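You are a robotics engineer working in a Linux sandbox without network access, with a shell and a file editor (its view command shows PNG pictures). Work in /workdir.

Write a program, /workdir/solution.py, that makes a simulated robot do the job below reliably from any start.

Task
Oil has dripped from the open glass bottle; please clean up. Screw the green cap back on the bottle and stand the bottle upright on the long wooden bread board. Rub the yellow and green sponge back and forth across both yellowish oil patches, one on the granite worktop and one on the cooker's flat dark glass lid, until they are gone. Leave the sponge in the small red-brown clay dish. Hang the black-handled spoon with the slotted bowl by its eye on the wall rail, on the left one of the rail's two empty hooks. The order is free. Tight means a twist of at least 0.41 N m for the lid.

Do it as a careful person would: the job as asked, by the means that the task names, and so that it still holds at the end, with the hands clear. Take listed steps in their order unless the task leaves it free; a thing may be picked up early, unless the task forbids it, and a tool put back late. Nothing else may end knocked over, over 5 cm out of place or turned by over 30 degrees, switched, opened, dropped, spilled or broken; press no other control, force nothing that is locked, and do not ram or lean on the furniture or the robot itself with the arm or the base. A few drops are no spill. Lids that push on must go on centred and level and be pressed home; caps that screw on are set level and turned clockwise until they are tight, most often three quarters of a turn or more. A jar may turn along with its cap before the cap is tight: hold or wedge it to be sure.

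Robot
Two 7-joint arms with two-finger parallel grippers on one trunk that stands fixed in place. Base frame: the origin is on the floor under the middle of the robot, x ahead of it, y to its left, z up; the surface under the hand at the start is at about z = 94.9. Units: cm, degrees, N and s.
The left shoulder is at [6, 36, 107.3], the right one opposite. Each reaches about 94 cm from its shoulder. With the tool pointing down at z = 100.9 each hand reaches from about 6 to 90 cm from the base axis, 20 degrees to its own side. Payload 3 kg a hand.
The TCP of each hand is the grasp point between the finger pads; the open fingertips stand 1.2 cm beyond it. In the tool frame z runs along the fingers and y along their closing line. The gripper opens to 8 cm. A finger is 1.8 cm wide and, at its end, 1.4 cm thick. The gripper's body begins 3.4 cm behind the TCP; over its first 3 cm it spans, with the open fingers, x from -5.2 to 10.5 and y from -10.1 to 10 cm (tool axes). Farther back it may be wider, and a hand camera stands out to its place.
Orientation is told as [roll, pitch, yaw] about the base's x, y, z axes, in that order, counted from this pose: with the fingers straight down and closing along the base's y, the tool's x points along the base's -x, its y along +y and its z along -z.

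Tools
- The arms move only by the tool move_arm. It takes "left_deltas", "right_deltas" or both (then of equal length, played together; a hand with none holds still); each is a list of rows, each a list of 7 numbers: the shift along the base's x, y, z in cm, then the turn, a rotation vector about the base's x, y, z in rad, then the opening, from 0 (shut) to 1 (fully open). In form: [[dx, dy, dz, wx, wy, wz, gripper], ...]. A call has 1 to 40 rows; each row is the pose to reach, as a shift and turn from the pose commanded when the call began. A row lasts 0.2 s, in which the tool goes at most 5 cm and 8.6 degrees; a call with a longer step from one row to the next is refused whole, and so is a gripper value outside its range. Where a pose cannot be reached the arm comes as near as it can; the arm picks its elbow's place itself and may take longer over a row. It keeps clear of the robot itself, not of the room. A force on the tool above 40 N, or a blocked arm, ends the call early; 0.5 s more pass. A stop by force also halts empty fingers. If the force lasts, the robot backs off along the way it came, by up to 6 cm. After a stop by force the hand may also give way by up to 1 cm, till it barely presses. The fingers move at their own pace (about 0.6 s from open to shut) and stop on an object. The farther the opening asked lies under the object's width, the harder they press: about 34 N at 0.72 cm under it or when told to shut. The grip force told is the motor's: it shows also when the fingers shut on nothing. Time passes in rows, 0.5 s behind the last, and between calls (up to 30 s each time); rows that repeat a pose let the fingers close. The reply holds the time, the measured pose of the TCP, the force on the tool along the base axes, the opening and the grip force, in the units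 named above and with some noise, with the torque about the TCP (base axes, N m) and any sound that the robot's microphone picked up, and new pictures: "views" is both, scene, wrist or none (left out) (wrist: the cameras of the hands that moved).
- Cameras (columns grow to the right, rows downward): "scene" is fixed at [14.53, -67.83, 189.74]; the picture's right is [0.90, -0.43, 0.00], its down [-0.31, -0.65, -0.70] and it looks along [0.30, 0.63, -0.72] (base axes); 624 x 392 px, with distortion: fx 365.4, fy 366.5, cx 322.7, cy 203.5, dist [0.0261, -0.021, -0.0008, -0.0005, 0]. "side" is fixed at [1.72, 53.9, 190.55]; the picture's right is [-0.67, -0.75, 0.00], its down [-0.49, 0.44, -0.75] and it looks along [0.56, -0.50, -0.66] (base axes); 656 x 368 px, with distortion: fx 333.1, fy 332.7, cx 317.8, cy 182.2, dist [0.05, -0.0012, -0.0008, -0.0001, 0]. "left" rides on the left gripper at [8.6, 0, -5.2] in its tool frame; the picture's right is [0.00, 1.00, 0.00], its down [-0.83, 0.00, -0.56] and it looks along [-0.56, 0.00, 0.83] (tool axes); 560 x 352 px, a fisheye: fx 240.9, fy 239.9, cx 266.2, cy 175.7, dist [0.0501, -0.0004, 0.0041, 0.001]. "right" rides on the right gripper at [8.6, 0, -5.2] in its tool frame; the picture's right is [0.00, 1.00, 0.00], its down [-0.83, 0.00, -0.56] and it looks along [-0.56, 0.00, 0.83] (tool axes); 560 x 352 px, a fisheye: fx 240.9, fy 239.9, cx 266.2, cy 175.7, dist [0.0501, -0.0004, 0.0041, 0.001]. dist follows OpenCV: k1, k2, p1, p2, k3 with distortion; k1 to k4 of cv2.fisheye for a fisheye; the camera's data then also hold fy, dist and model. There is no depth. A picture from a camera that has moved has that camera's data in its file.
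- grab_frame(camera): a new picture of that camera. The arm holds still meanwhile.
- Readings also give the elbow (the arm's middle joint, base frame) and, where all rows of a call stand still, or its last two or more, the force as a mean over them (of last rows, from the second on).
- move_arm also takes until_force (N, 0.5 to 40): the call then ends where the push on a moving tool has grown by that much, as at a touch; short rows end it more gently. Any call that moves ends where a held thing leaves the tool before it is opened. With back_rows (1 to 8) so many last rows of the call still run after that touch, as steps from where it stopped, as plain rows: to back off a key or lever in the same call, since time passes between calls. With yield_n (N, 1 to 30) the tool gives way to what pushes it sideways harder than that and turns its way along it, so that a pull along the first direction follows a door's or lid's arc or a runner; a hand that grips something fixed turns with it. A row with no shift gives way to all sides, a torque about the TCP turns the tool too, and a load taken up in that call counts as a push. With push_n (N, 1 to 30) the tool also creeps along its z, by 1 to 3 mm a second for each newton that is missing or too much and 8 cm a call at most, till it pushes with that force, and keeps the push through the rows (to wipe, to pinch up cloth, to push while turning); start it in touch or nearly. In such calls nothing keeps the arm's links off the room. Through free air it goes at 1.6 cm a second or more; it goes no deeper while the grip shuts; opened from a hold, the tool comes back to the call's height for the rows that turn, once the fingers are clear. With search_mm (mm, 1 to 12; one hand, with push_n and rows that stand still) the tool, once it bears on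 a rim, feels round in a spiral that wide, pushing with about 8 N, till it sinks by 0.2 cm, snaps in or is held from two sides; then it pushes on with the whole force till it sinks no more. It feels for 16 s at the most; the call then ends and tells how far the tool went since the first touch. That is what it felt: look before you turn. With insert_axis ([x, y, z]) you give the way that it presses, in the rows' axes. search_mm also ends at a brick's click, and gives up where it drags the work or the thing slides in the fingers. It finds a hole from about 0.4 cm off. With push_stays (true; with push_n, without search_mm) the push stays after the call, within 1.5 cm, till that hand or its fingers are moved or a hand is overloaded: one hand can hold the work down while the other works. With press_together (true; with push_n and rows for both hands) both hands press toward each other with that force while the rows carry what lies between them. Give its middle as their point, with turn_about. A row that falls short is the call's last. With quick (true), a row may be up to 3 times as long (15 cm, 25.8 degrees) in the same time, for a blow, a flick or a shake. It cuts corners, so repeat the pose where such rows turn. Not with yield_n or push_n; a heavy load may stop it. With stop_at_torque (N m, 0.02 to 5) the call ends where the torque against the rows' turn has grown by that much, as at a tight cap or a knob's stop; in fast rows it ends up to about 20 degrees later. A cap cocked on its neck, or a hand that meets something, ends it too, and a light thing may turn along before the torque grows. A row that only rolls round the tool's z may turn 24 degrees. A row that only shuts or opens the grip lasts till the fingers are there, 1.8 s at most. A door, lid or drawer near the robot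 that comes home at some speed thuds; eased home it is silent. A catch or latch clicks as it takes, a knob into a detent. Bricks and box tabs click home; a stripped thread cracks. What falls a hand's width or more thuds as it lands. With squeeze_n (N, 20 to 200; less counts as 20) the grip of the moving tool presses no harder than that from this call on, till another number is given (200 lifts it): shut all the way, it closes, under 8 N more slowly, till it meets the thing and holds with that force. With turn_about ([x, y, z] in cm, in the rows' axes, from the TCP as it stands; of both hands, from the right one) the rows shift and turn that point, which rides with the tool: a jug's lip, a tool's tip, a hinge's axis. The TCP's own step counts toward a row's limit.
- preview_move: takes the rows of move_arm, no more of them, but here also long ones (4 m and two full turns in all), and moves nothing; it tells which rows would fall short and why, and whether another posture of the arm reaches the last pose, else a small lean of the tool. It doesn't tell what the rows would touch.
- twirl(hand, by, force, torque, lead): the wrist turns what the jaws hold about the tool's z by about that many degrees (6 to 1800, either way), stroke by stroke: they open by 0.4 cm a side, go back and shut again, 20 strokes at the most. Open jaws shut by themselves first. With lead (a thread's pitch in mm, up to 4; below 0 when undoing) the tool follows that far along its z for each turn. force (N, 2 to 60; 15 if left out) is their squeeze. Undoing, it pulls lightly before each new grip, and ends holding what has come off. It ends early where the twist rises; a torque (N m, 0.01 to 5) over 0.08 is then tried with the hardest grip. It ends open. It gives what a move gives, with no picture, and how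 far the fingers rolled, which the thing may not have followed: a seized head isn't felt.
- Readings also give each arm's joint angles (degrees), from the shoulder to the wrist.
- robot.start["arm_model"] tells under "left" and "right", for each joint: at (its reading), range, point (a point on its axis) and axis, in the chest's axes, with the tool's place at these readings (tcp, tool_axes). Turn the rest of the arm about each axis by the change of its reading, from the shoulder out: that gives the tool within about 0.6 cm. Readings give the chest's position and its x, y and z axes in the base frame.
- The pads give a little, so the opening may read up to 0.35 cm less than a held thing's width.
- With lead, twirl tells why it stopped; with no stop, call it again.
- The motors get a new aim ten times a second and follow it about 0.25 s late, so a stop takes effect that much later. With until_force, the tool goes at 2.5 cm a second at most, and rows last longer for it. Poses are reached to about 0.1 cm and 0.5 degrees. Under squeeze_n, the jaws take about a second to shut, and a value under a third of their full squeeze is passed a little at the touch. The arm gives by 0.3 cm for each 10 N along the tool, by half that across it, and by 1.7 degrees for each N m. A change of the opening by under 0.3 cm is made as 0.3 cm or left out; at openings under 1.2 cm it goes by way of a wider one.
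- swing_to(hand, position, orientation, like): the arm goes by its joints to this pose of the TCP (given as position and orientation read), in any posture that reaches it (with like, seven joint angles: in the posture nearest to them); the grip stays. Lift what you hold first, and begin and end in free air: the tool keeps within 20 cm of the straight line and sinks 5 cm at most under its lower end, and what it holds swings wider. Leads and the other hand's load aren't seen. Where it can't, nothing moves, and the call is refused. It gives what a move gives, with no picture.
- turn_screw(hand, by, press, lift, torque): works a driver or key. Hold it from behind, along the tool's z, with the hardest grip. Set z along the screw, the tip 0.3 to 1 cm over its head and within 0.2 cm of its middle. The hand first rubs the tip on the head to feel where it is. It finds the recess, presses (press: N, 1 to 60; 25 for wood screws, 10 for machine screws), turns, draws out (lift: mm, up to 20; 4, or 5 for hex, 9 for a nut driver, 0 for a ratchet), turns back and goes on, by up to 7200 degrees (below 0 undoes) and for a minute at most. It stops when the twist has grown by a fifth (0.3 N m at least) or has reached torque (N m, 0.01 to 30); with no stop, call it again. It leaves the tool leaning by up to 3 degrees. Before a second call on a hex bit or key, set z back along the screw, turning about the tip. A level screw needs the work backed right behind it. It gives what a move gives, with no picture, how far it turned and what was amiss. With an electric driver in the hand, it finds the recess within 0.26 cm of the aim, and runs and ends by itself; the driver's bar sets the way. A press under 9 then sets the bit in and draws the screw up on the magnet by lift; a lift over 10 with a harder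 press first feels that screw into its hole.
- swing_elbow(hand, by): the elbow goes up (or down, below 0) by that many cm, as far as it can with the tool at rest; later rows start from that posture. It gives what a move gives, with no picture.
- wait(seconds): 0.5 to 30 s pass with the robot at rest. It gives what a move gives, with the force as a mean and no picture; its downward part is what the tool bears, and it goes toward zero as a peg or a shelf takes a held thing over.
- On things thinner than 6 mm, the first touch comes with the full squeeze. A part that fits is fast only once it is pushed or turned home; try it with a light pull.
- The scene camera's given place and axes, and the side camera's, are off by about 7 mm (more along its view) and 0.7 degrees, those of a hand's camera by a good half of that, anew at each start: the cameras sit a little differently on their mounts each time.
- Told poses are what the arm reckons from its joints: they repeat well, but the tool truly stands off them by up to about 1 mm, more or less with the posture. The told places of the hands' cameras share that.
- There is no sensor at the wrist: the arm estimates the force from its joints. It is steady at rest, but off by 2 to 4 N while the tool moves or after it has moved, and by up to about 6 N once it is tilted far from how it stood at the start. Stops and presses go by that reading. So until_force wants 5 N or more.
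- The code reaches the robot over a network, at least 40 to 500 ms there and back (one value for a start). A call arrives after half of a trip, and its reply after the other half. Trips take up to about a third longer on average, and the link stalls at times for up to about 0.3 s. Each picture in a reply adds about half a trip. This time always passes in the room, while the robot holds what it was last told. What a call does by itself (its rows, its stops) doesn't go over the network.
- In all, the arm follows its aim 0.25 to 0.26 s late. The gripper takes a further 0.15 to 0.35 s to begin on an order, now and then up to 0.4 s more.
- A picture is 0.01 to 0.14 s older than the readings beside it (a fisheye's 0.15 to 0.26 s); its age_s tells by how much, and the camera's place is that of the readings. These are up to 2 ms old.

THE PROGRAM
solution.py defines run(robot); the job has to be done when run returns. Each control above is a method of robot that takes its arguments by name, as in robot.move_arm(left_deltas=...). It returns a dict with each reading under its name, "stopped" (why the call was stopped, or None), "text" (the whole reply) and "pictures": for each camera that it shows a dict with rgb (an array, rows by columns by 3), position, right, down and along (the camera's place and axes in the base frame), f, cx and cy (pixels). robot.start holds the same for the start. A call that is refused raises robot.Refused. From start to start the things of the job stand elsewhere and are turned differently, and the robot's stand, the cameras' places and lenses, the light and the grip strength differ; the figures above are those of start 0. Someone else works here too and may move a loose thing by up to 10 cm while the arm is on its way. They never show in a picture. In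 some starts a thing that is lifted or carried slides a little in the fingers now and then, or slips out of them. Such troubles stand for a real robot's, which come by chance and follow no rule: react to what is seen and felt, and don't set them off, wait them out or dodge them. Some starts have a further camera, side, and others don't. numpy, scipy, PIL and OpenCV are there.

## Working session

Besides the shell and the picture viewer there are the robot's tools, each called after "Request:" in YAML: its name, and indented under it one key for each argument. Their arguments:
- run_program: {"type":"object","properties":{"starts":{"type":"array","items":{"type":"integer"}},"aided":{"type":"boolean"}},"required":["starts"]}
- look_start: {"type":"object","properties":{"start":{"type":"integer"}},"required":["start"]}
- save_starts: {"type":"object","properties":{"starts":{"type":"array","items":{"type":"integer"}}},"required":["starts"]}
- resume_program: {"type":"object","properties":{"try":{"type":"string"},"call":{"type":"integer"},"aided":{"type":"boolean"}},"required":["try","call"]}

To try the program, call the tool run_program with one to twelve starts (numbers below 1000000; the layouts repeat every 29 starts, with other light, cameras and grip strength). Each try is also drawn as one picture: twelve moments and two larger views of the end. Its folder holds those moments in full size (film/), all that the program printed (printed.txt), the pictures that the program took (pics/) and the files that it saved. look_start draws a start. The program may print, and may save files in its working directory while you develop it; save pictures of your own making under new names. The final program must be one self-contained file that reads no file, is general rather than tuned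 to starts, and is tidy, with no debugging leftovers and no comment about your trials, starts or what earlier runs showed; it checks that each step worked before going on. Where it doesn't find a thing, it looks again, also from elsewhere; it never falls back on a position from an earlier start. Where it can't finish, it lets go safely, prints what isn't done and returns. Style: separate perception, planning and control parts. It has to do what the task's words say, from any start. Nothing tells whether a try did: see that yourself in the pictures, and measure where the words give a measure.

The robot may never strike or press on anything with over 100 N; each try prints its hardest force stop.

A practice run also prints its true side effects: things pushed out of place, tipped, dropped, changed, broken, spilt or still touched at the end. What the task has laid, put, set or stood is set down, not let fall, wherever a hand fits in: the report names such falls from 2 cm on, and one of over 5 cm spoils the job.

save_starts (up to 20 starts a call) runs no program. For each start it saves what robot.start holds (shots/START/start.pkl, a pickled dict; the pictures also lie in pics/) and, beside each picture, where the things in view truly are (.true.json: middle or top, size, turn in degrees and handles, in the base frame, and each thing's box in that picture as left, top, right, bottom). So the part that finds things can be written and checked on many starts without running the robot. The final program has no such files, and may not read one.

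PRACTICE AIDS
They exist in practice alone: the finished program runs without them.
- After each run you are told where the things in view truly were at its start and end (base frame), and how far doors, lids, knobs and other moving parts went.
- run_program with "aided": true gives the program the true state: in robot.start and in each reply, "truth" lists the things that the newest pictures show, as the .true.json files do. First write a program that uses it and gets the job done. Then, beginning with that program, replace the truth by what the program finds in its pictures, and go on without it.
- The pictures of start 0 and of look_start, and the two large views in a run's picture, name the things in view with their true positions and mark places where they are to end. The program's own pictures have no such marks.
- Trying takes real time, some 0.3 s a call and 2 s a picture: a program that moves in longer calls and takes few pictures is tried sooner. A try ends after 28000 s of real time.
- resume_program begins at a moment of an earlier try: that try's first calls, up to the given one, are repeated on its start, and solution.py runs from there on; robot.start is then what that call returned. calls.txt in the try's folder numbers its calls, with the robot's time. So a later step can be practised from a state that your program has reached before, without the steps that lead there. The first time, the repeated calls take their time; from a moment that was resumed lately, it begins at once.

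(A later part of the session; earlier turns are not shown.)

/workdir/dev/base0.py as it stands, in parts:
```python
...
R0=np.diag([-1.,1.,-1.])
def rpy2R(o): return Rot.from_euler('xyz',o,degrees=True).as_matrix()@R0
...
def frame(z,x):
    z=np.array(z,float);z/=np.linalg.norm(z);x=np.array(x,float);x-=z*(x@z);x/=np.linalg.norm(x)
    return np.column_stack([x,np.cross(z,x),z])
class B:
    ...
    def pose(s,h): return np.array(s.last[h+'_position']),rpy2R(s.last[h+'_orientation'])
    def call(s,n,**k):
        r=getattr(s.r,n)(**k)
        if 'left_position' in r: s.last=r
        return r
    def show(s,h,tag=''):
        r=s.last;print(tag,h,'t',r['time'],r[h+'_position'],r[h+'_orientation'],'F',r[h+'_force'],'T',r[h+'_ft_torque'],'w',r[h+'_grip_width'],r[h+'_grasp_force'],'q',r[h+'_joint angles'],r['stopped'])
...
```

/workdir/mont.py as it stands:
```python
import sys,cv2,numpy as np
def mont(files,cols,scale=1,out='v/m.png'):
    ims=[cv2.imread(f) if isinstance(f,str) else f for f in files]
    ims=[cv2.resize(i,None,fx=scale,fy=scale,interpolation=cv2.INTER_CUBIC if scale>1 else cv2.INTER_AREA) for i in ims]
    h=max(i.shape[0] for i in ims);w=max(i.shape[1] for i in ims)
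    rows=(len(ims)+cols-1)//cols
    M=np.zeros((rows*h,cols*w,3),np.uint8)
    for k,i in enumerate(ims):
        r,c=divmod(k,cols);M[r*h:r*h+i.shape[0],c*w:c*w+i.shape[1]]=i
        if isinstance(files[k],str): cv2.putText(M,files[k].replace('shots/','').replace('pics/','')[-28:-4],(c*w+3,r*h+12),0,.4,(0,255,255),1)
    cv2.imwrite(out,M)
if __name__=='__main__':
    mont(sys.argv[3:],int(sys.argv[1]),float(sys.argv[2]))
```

View /workdir/v/m.png

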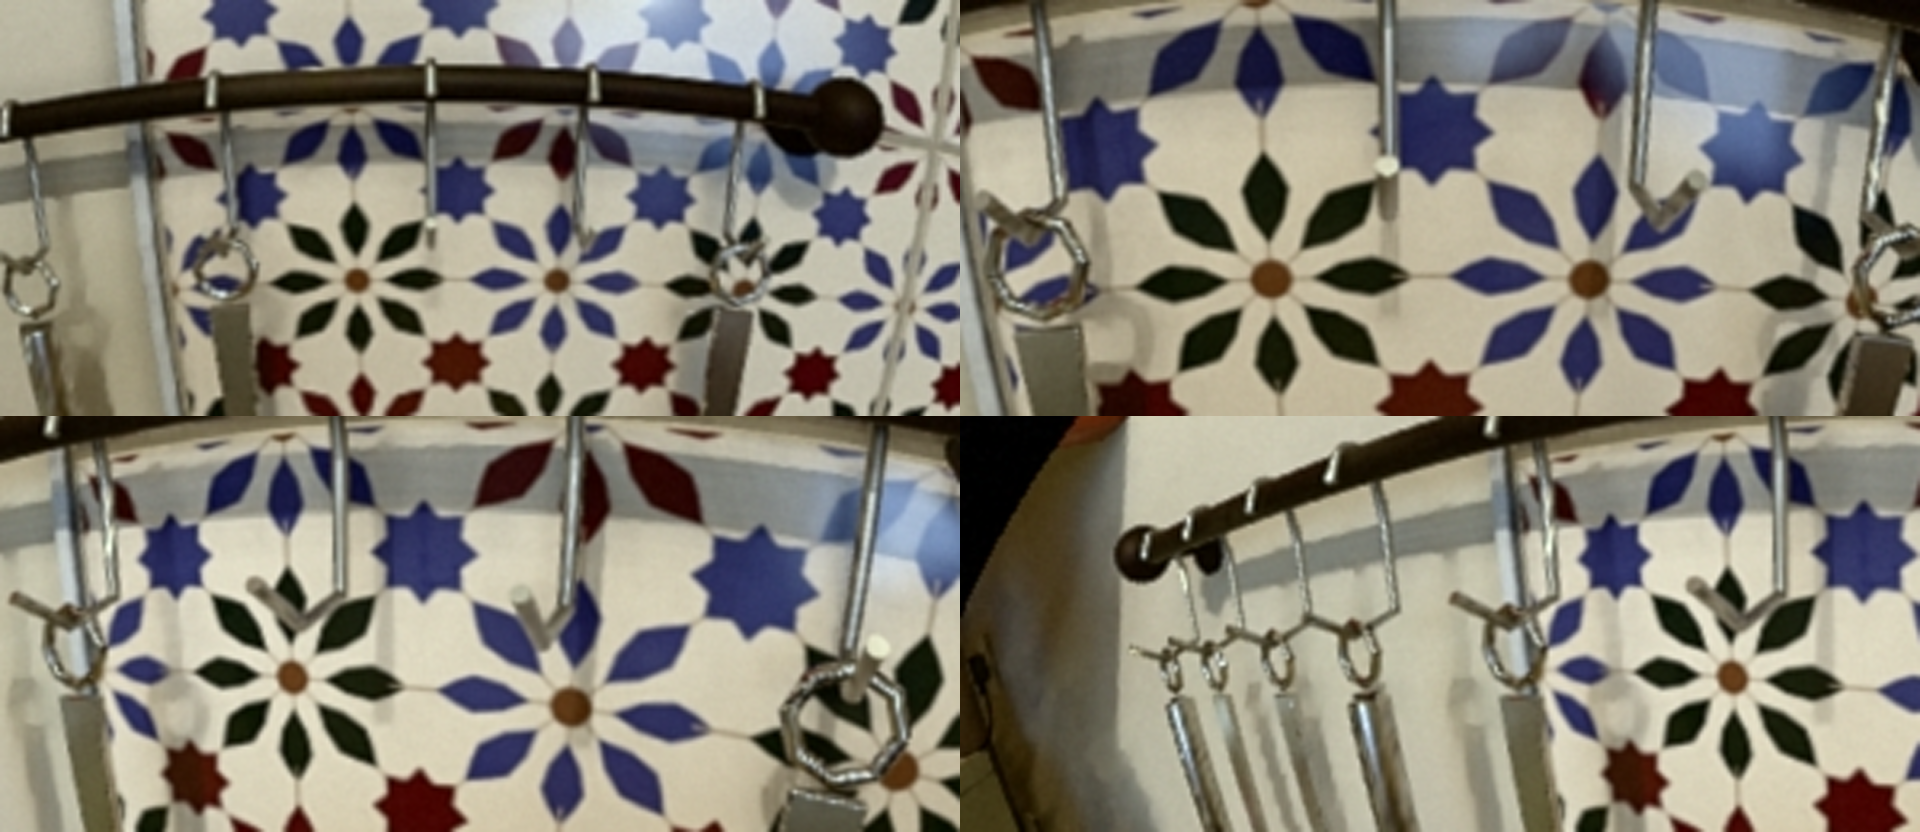

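View /workdir/v/m2.png

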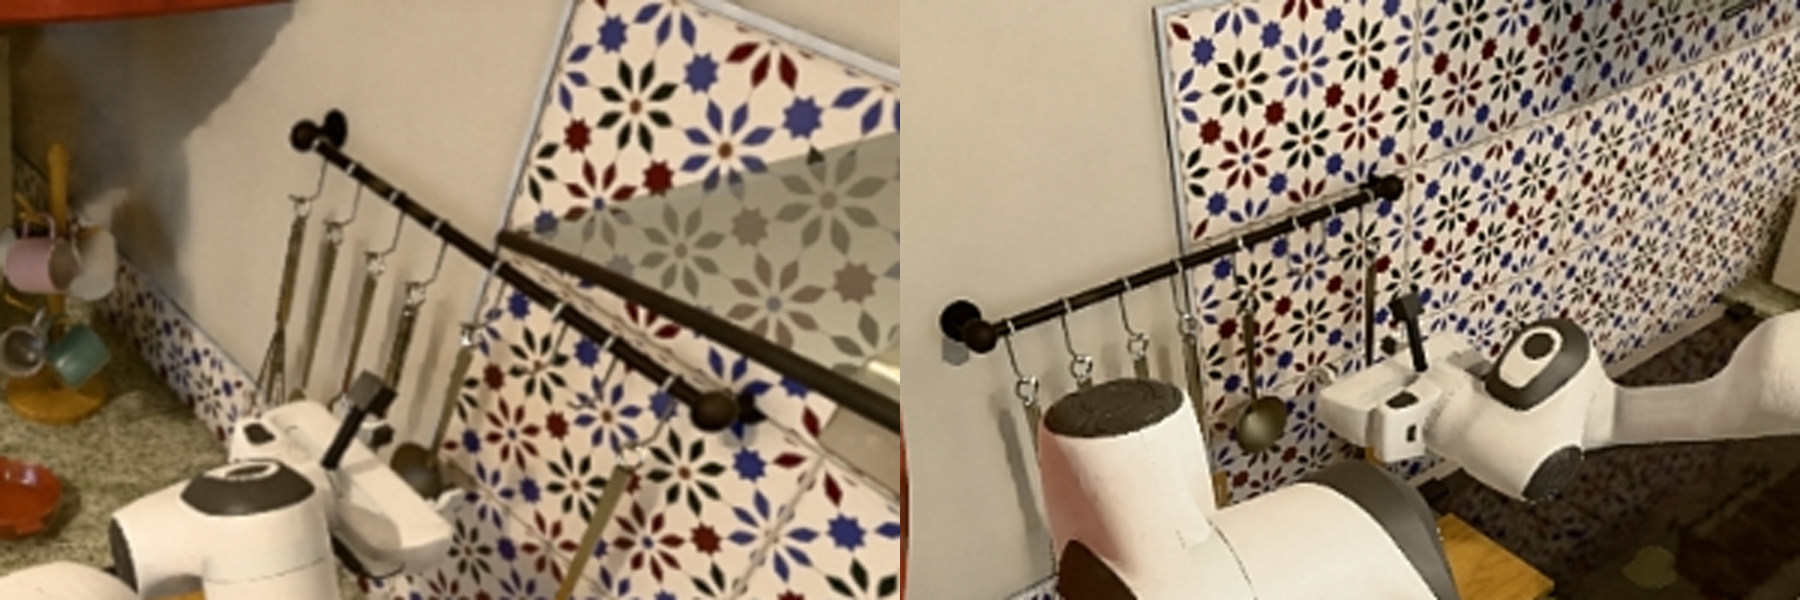

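```bash
cd /workdir && cat > dev/kin0.py <<'E'
import numpy as np, cv2, json, pickle
from scipy.spatial.transform import Rotation as Rot
def rodr(a,t):
    K=np.array([[0,-a[2],a[1]],[a[2],0,-a[0]],[-a[1],a[0],0]]);return np.eye(3)+np.sin(t)*K+(1-np.cos(t))*K@K
class Chain:
    def __init__(s,start,h):
        m=start['arm_model'][h];o=np.array(start['chest position'])
        s.at=np.array(m['at']);s.lim=np.array(m['range']);s.P=np.array(m['point'])+o
        s.A=np.array(m['axis']);s.A/=np.linalg.norm(s.A,axis=1)[:,None];s.tcp=np.array(m['tcp'])+o;s.R=Rot.from_matrix(np.array(m['tool_axes']).T).as_matrix()
    def fk(s,q):
        R=np.eye(3);t=np.zeros(3);P=[];A=[]
        for p,a,d in zip(s.P,s.A,np.radians(q-s.at)):
            P.append(R@p+t);A.append(R@a);r=rodr(a,d);t=t+R@(p-r@p);R=R@r
        return R@s.tcp+t,R@s.R,np.array(P),np.array(A)
    def jac(s,q):
        p,R,P,A=s.fk(q);return np.vstack([np.cross(A,p-P).T/30,A.T]),p,R
    def ik(s,q,p,R,it=30,margin=3):
        q=np.array(q,float)
        for _ in range(it):
            J,pc,Rc=s.jac(q);e=np.r_[(p-pc)/30,Rot.from_matrix(R@Rc.T).as_rotvec()]
            if np.linalg.norm(e)<1e-3:return q,True
            d=J.T@np.linalg.solve(J@J.T+1e-3*np.eye(6),e);d*=min(1,.3/np.abs(d).max())
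            q=np.clip(q+np.degrees(d),s.lim[:,0]+margin,s.lim[:,1]-margin)
        return q,False
class Cam:
    def __init__(s,d):
        s.rgb=d['rgb'];s.p=np.array(d['position'],float);s.R=Rot.from_matrix(np.column_stack([d['right'],d['down'],d['along']])).as_matrix()
        s.f=np.array([d['f'],d.get('fy',d['f'])]);s.c=np.array([d['cx'],d['cy']]);s.k=np.array(d['dist']);s.fish=d['model']=='fisheye'
    def proj(s,X):
        v=(np.asarray(X,float)-s.p)@s.R;r=np.hypot(v[...,0],v[...,1])+1e-9
        if s.fish:
            t=np.arctan2(r,v[...,2]);t2=t*t;k=s.k;d=t*(1+t2*(k[0]+t2*(k[1]+t2*(k[2]+t2*k[3]))))
            return v[...,:2]*(d/r)[...,None]*s.f+s.c
        x=v[...,:2]/v[...,2:];r2=(x**2).sum(-1,keepdims=True);return x*(1+s.k[0]*r2+s.k[1]*r2*r2)*s.f+s.c
    def local(s,uv):
        x=(np.asarray(uv,float)-s.c)/s.f;d=np.linalg.norm(x,axis=-1)+1e-9;t=d.copy();k=s.k
        for _ in range(10):
            t2=t*t;t=d/(1+t2*(k[0]+t2*(k[1]+t2*(k[2]+t2*k[3]))))
        return np.concatenate([x*(np.sin(t)/d)[...,None],np.cos(t)[...,None]],-1)
    def ray(s,uv): return s.local(uv)@s.R.T
    def warp(s,X):
        uv=s.proj(X).astype(np.float32);return cv2.remap(s.rgb,uv[...,0],uv[...,1],cv2.INTER_CUBIC)
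def load(f):
    d=json.load(open(f+'.json'));d['rgb']=cv2.imread(f+'.png')[...,::-1].copy();return d
def tri(cams,uvs):
    A=np.zeros((3,3));b=np.zeros(3)
    for c,u in zip(cams,uvs):
        r=c.ray(np.array(u,float));M=np.eye(3)-np.outer(r,r);A+=M;b+=M@c.p
    X=np.linalg.solve(A,b);return X.round(2),[np.round(c.proj(X)-u,1) for c,u in zip(cams,uvs)]
E
cat > t1.py <<'E'
import sys;sys.path.insert(0,'dev')
from kin0 import *;from base0 import *
np.set_printoptions(precision=1,suppress=True,linewidth=200)
d='runs/003_start0/pics/'
a,b,c=[Cam(load(d+n)) for n in('027_right','029_right','033_right')]
A=lambda x,y:(130+x/3.2-.35,y/3.2-.35);Bb=lambda x,y:(130+(x-960)/3.2-.35,y/3.2-.35);C=lambda x,y:(150+x/3.2-.35,(y-416)/3.2-.35)
np.set_printoptions(precision=2)
print('tip6',tri([a,b,c],[A(431,225),Bb(1386,165),C(256,585)]))
print('tip7',tri([b,c],[Bb(1697,178),C(521,597)]))
print('V7',tri([b,c],[Bb(1658,215),C(545,638)]))
print('knee7',tri([b,c],[Bb(1638,185),C(566,605)]))
print('flower',tri([a,b,c],[A(557,280),Bb(1588,278),C(570,707)]))
print('ring8',tri([a,c],[A(741,273),C(846,722)]))
np.set_printoptions(precision=0)
st=pickle.load(open('shots/0/start.pkl','rb'))
Rh=frame([1,0,0],[0,0,1])
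for h,p0,p1,p2 in(('left',[50,20,135],[62,-5,132],[84,-8,130]),('right',[50,-5,135],[66,-13,132],[89,-13,130])):
  K=Chain(st,h)
  for sg in(1,-1):
    q,ok=K.ik(K.at,np.array(p0),R0);print(h,sg,q,ok)
    for i in range(1,19):
        R=rodr(np.array([1,0,-1])/2**.5,sg*np.pi*i/18)@R0;p=np.array(p0)+(np.array(p1)-p0)*i/18
        q,ok=K.ik(q,p,R)
        if i%3==0:print('  ',i,q,ok,'bowl',p-27*R[:,0],'wrist',K.fk(q)[2][4],'elbow',K.fk(q)[2][3])
    for i in range(1,9):
        p=np.array(p1)+(np.array(p2)-p1)*i/8;q,ok=K.ik(q,p,Rh)
    print('   end',q,ok,'wrist',K.fk(q)[2][4],'elbow',K.fk(q)[2][3])
E
python3 t1.py
```

```text
tip6 (array([ 83.25, -12.82, 138.29]), [array([-0.2, -0.4]), array([0.6, 1.9]), array([-0.1, -1. ])])
tip7 (array([ 83.15, -18.49, 138.36]), [array([-0.1,  1.9]), array([ 0.1, -2. ])])
V7 (array([ 85.14, -18.48, 137.35]), [array([-0. ,  1.4]), array([ 0.1, -1.5])])
knee7 (array([ 86.83, -18.49, 137.85]), [array([-0. ,  0.6]), array([ 0. , -0.6])])
flower (array([ 89.62, -18.2 , 134.89]), [array([ 0., -0.]), array([-0. ,  0.9]), array([ 0.1, -0.9])])
ring8 (array([ 85.25, -24.65, 136.62]), [array([-0.,  0.]), array([ 0. , -0.1])])
left 1 [ 27. -11.  -6.  89.  -1. 102.  21.] True
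   3 [ 32.  -1.   1.  80. -21. 108.   6.] True bowl [ 77.   6. 133.] wrist [ 43.  12. 155.] elbow [ 12.  32. 139.]
   6 [ 37.   5.   6.  79. -41. 109. -11.] True bowl [ 74.  -5. 127.] wrist [ 41.   3. 151.] elbow [ 14.  29. 138.]
   9 [ 41.   6.   8.  86. -60. 101. -27.] True bowl [ 70. -12. 120.] wrist [ 39.  -2. 145.] elbow [ 14.  28. 138.]
   12 [ 42.   4.   9.  96. -76.  88. -41.] True bowl [ 65. -13. 113.] wrist [ 37.  -2. 140.] elbow [ 13.  28. 138.]
   15 [ 41.   1.   8. 104. -92.  69. -54.] True bowl [ 62. -10. 107.] wrist [ 38.  -0. 136.] elbow [ 12.  29. 139.]
   18 [  38.    2.    5.  105. -107.   46.  -66.] True bowl [ 62.  -5. 105.] wrist [ 41.   3. 136.] elbow [ 13.  30. 139.]
   end [ 29.  47.   6.  45. -96.  33. -88.] True wrist [ 63.   1. 130.] elbow [ 31.  21. 123.]
left -1 [ 27. -11.  -6.  89.  -1. 102.  21.] True
   3 [ 26. -14.  -8.  98.  17.  86.  40.] True bowl [ 77.  25. 133.] wrist [ 42.  26. 152.] elbow [  7.  37. 140.]
   6 [ 26. -19.  -6. 111.  32.  61.  55.] True bowl [ 74.  28. 127.] wrist [ 41.  25. 146.] elbow [  4.  38. 140.]
   9 [ 28. -20.  -1. 122.  50.  31.  65.] True bowl [ 70.  27. 120.] wrist [ 38.  20. 140.] elbow [  3.  38. 140.]
   12 [ 41. -12.  -0. 116.  91.  -2.  50.] True bowl [ 65.  20. 113.] wrist [ 37.   9. 138.] elbow [  7.  35. 140.]
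   15 [-57. -32.  82.  99. 161.  -1.  30.] True bowl [ 62.   9. 107.] wrist [ 39.  -0. 139.] elbow [  4.  18. 135.]
   18 [-82. -55.  94.  72. 161. -26.  73.] True bowl [ 62.  -5. 105.] wrist [ 41. -13. 135.] elbow [ 10.   9. 125.]
   end [-136.  -52.  155.   40.   93.  -29.   95.] False wrist [ 62.  -2. 129.] elbow [ 30.  18. 121.]
right 1 [ 11.   3.  25.  73.  -1. 104.  36.] True
   3 [ 5. -7. 20. 90. 19. 84. 46.] True bowl [ 78. -16. 133.] wrist [ 43. -17. 152.] elbow [ 10. -33. 140.]
   6 [  3. -15.  16. 107.  38.  62.  54.] True bowl [ 76. -24. 127.] wrist [ 42. -21. 146.] elbow [  5. -34. 140.]
   9 [  5. -19.  16. 119.  59.  38.  58.] True bowl [ 72. -28. 120.] wrist [ 40. -20. 141.] elbow [  3. -34. 140.]
   12 [ 10. -16.  17. 120.  92.  13.  50.] True bowl [ 67. -27. 113.] wrist [ 40. -16. 138.] elbow [  5. -34. 140.]
   15 [-32. -16.  53. 108. 161.   5.  11.] False bowl [ 65. -21. 107.] wrist [ 43. -15. 141.] elbow [  6. -28. 139.]
   18 [-73. -48.  79. 101. 161.  -2.  66.] True bowl [ 66. -13. 105.] wrist [ 45.  -5. 136.] elbow [  7. -12. 129.]
   end [-126.  -67.  105.   57.   90.    1.  116.] False wrist [ 68.  -9. 122.] elbow [ 30. -16. 118.]
right -1 [ 11.   3.  25.  73.  -1. 104.  36.] True
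   3 [ 19.  15.  29.  59. -27. 118.  16.] True bowl [ 78.   3. 133.] wrist [ 44.  -4. 155.] elbow [ 19. -27. 136.]
   6 [ 22.  15.  30.  67. -48. 116.  -8.] True bowl [ 76.   9. 127.] wrist [ 43.   0. 151.] elbow [ 18. -27. 136.]
   9 [ 19.   7.  29.  86. -62. 101. -27.] True bowl [ 72.  10. 120.] wrist [ 41.   0. 145.] elbow [ 15. -29. 138.]
   12 [ 16.  -3.  26. 104. -76.  78. -42.] True bowl [ 67.   6. 113.] wrist [ 40.  -5. 140.] elbow [ 11. -31. 139.]
   15 [ 11.  -9.  21. 116. -95.  52. -51.] True bowl [ 65.  -2. 107.] wrist [ 41. -12. 137.] elbow [  8. -33. 140.]
   18 [   7.   -9.   14.  114. -124.   25.  -51.] True bowl [ 66. -13. 105.] wrist [ 45. -20. 138.] elbow [  9. -34. 140.]
   end [   6.   36.   13.   61. -115.   18.  -72.] True wrist [ 68. -21. 133.] elbow [ 31. -32. 128.]
```

```bash
cd /workdir && python3 mont.py 3 1.0 shots/{1,4,9,20,24,26}/pics/000_scene.png shots/{4,9,26}/pics/000_side.png
```

```text
(no output)
```

View /workdir/v/m.png

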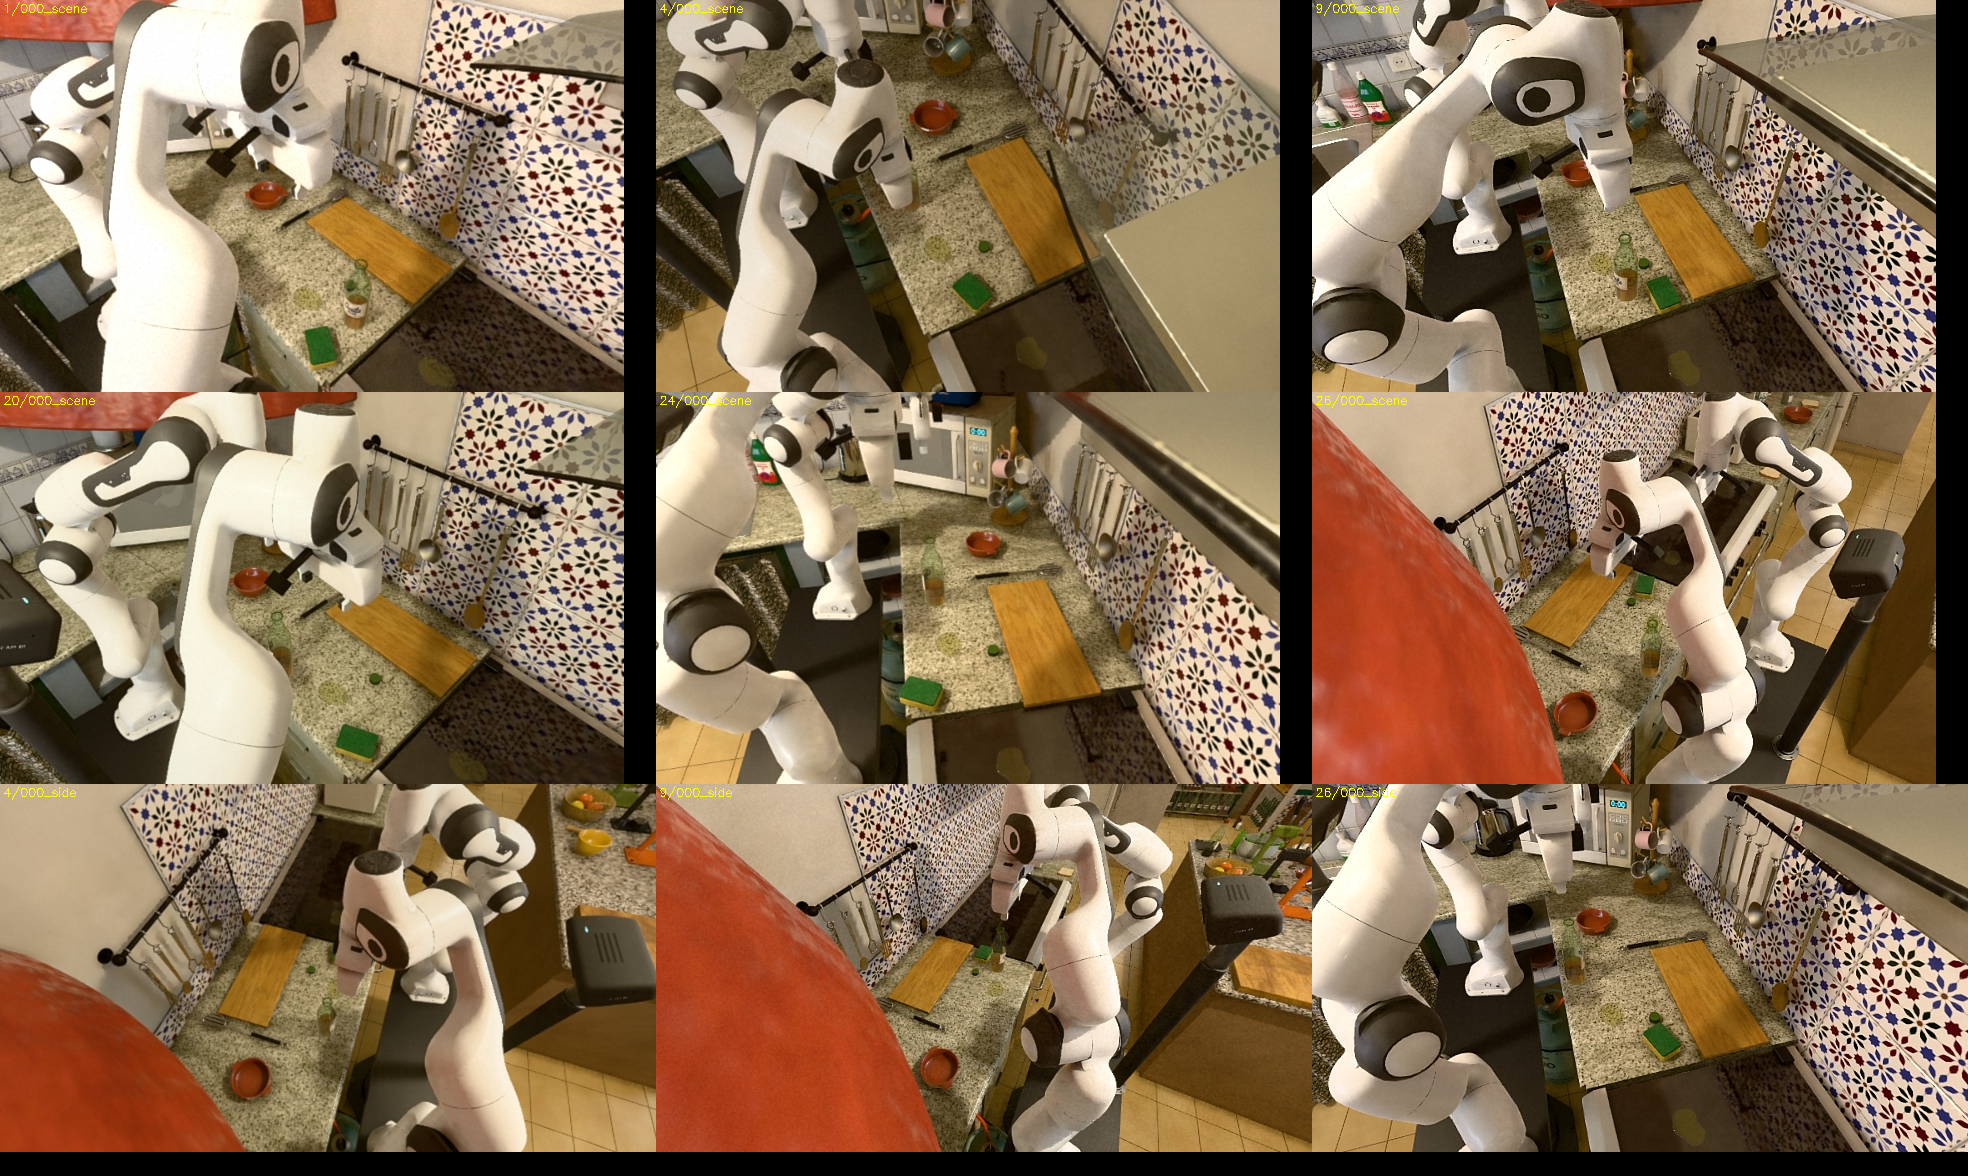

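```bash
cd /workdir && python3 - <<'E'
import re
s=open('dev/kin0.py').read()
s=s.replace("""    def local(s,uv):
        x=(np.asarray(uv,float)-s.c)/s.f;""","""    def local(s,uv):
        x=(np.asarray(uv,float)-s.c)/s.f
        if not s.fish:
            y=x.copy()
            for _ in range(8):
                r2=(y**2).sum(-1,keepdims=True);y=x/(1+s.k[0]*r2+s.k[1]*r2*r2)
            v=np.concatenate([y,np.ones_like(y[...,:1])],-1);return v/np.linalg.norm(v,axis=-1,keepdims=True)
        """)
open('dev/kin0.py','w').write(s)
E
cat > t2.py <<'E'
import sys;sys.path.insert(0,'dev')
from kin0 import *
L=lambda s,c:Cam(load(f'shots/{s}/pics/000_{c}'))
print(tri([L(1,'scene'),L(4,'scene'),L(9,'scene'),L(20,'scene'),L(26,'side')],[(471,67),(392,150),(388,47),(527,80),(416,11)]))
# visual hull of the red unit, in the frame of start 0
g=np.stack(np.meshgrid(np.arange(-20,90,4),np.arange(20,110,4),np.arange(120,200,2),indexing='ij'),-1).astype(float)
red=np.zeros(g.shape[:3]);seen=red.copy()
for s in range(29):
    hk=[t for c in('left','right','scene','side') for t in json.load(open(f'shots/{s}/pics/000_{c}.true.json'))['things'] if 'hook' in t['name']][0]['top']
    print(s,hk[:2],end='; ')
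    for c in('scene','side'):
        C=L(s,c);X=g+[hk[0]-84.8,hk[1]+13,0];uv=C.proj(X);v=(X-C.p)@C.R
        ok=(v[...,2]>0.6*np.linalg.norm(v,axis=-1))&(uv[...,0]>0)&(uv[...,1]>0)&(uv[...,0]<C.rgb.shape[1]-1)&(uv[...,1]<C.rgb.shape[0]-1)
        px=C.rgb[uv[ok][:,1].astype(int),uv[ok][:,0].astype(int)].astype(float)
        r=px[:,0]>1.7*px[:,1];white=px.min(1)>170
        red[ok]+=r;seen[ok]+=~white
occ=(red>0.85*seen)&(seen>2)
print('\n   y',' '.join('%3d'%y for y in g[0,:,0,1]))
for i in range(g.shape[0]): print('%4d'%g[i,0,0,0],' '.join('%3d'%(g[i,j,occ[i,j].argmax(),2]) if occ[i,j].any() else '  .' for j in range(g.shape[1])))
E
python3 t2.py
```

```text
(array([ 51.44, -34.3 , 166.17]), [array([ 2. , -4.7]), array([-2.1,  3.1]), array([ 0.9, 11.7]), array([-3.4, -2.6]), array([ 2.4, -7.9])])
0 [84.8, -13.0]; 1 [84.8, -13.0]; 2 [84.8, -8.0]; 3 [79.8, -8.0]; 4 [84.8, -13.0]; 5 [89.8, -13.0]; 6 [79.8, -13.0]; 7 [84.8, -8.0]; 8 [79.8, -8.0]; 9 [84.8, -13.0]; 10 [79.8, -13.0]; 11 [84.8, -8.0]; 12 [84.8, -13.0]; 13 [79.8, -8.0]; 14 [84.8, -8.0]; 15 [79.8, -8.0]; 16 [84.8, -8.0]; 17 [84.8, -3.0]; 18 [79.8, -8.0]; 19 [84.8, -3.0]; 20 [84.8, -13.0]; 21 [79.8, -8.0]; 22 [84.8, -8.0]; 23 [84.8, -3.0]; 24 [84.8, -13.0]; 25 [84.8, -3.0]; 26 [84.8, -13.0]; 27 [84.8, -8.0]; 28 [79.8, -8.0]; 
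   y  20  24  28  32  36  40  44  48  52  56  60  64  68  72  76  80  84  88  92  96 100 104 108
 -20   .   .   .   .   .   .   .   .   .   .   .   .   .   .   .   .   .   .   .   .   .   .   .
 -16   . 182   . 180   .   .   .   .   .   .   . 170   .   .   .   .   .   .   .   .   .   .   .
 -12   .   .   .   .   .   .   .   .   .   . 168 166 166 164 164 162 162 162 162 162 156 156   .
  -8   .   .   .   .   .   .   .   .   .   . 166 164 164 164 160 162 158 158 156 156 154 154 152
  -4   .   .   .   .   .   .   .   .   .   .   . 162 160 160 158 158 156 156 154 154 152 152 150
   0   .   .   .   .   .   .   .   .   .   .   . 160 160 158 158 156 156 154 154 152 152 150 150
   4   .   .   .   .   .   .   .   .   .   .   . 160 158 156 156 154 154 152 152 150 150 150 148
   8   .   .   .   .   .   .   .   .   .   .   . 158 156 156 154 154 152 152 150 150 148 148 148
  12   .   .   .   .   .   .   .   .   .   .   .   . 156 154 152 152 152 150 150 148 148 146 146
  16   .   .   .   .   .   .   .   .   .   .   . 172 154 152 152 152 150 150 148 148 146 146 144
  20   .   .   .   .   .   .   .   .   .   .   . 156 154 152 152 150 150 150 148 146 146 146 144
  24   .   .   .   .   .   .   .   .   .   .   . 158 154 156 156 156 162 156   . 154   . 146 148
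  28   .   .   .   .   .   .   .   .   .   . 162 162 162 158 162   .   .   . 160   .   .   .   .
  32   .   .   .   .   .   .   .   .   .   . 162 164 162 166 162   . 160   .   .   .   . 152   .
  36   .   .   .   .   .   .   .   .   . 156 160 162 158 164 174   .   .   .   .   .   .   .   .
  40   .   .   .   .   .   .   .   . 160 156 156 154 158 158 160   . 156   .   .   .   . 156   .
  44   .   .   .   .   .   .   .   . 152 154 154 156 156 156 158 158   .   . 156   .   .   .   .
  48   .   .   .   .   .   .   . 154 154 152 152 152 150 152 156 156 156   . 158 154   .   .   .
  52   .   .   .   .   .   .   . 156 156 154 152 150 150 152 152 156 150 154 154   . 156 150 154
  56   .   .   .   .   .   . 156 150 152 152 152 152 152 150 152 148 148 156   . 154 154   . 152
  60   .   .   .   .   .   . 154 152 152 152 148 150 152 154 154 152 148 156 154 146 150 154   .
  64   .   .   .   .   . 156 152 154 150 154 152 150 148 148 148 152 158   .   .   . 144 142 152
  68   .   .   .   .   . 156 154 152 150 152 152 150 154 152   . 146 146   .   .   .   .   .   .
  72   .   .   .   .   . 154 156 154 152 150 152 154 154 154 152   .   .   .   . 144   .   .   .
  76   .   .   .   .   . 152 152 152 154 150 150 154 154 152 152   .   . 146   .   .   .   . 142
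  80   .   .   .   . 154 152 152 150 150 152 154 156 156 154   .   .   .   .   . 144 146   .   .
  84   .   .   .   . 154 152 150 150 148 148 148 152 152   .   .   .   .   .   .   .   .   . 144
  88   .   .   .   . 152 152 150 148 148 148 148 146 150 152 150   .   .   .   .   .   .   .   .
```

```bash
cd /workdir && cat >> dev/base0.py <<'E'
def both(b,T,**k):
    D={};n=1
    for h,(p,R) in T.items():
        p0,Ra=b.pose(h);d=np.array(p,float)-p0;w=Rot.from_matrix(R@Ra.T).as_rotvec();D[h]=(d,w)
        n=max(n,int(np.ceil(max(np.linalg.norm(d)/4,np.degrees(np.linalg.norm(w))/8))))
    r=b.call('move_arm',**{h+'_deltas':[[*map(float,d*min(1,i/n)),*map(float,w*min(1,i/n)),b.g[h]] for i in range(1,n+4)] for h,(d,w) in D.items()},**k)
    for h in T:b.show(h,'both')
    return r
E
cat > dev/e2.py <<'E'
def run(robot):
    b=B(robot)
    for (x,y,z,pi,ya) in [(32,20,138,0,0),(48,18,127,30,0),(45,24,127,15,-75),(40,20,127,0,0),(48,18,127,25,75),(45,20,135,-25,0),(48,22,139,-55,0),(52,14,139,-55,0)]:
        both(b,{'left':([x,y,z],rpy2R([0,pi,ya])),'right':([x,-y,z],rpy2R([0,pi,-ya]))},views='wrist' if z!=138 and z!=135 else 'none')
E
cat dev/base0.py dev/e2.py > solution.py
```

```text
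(no output)
```

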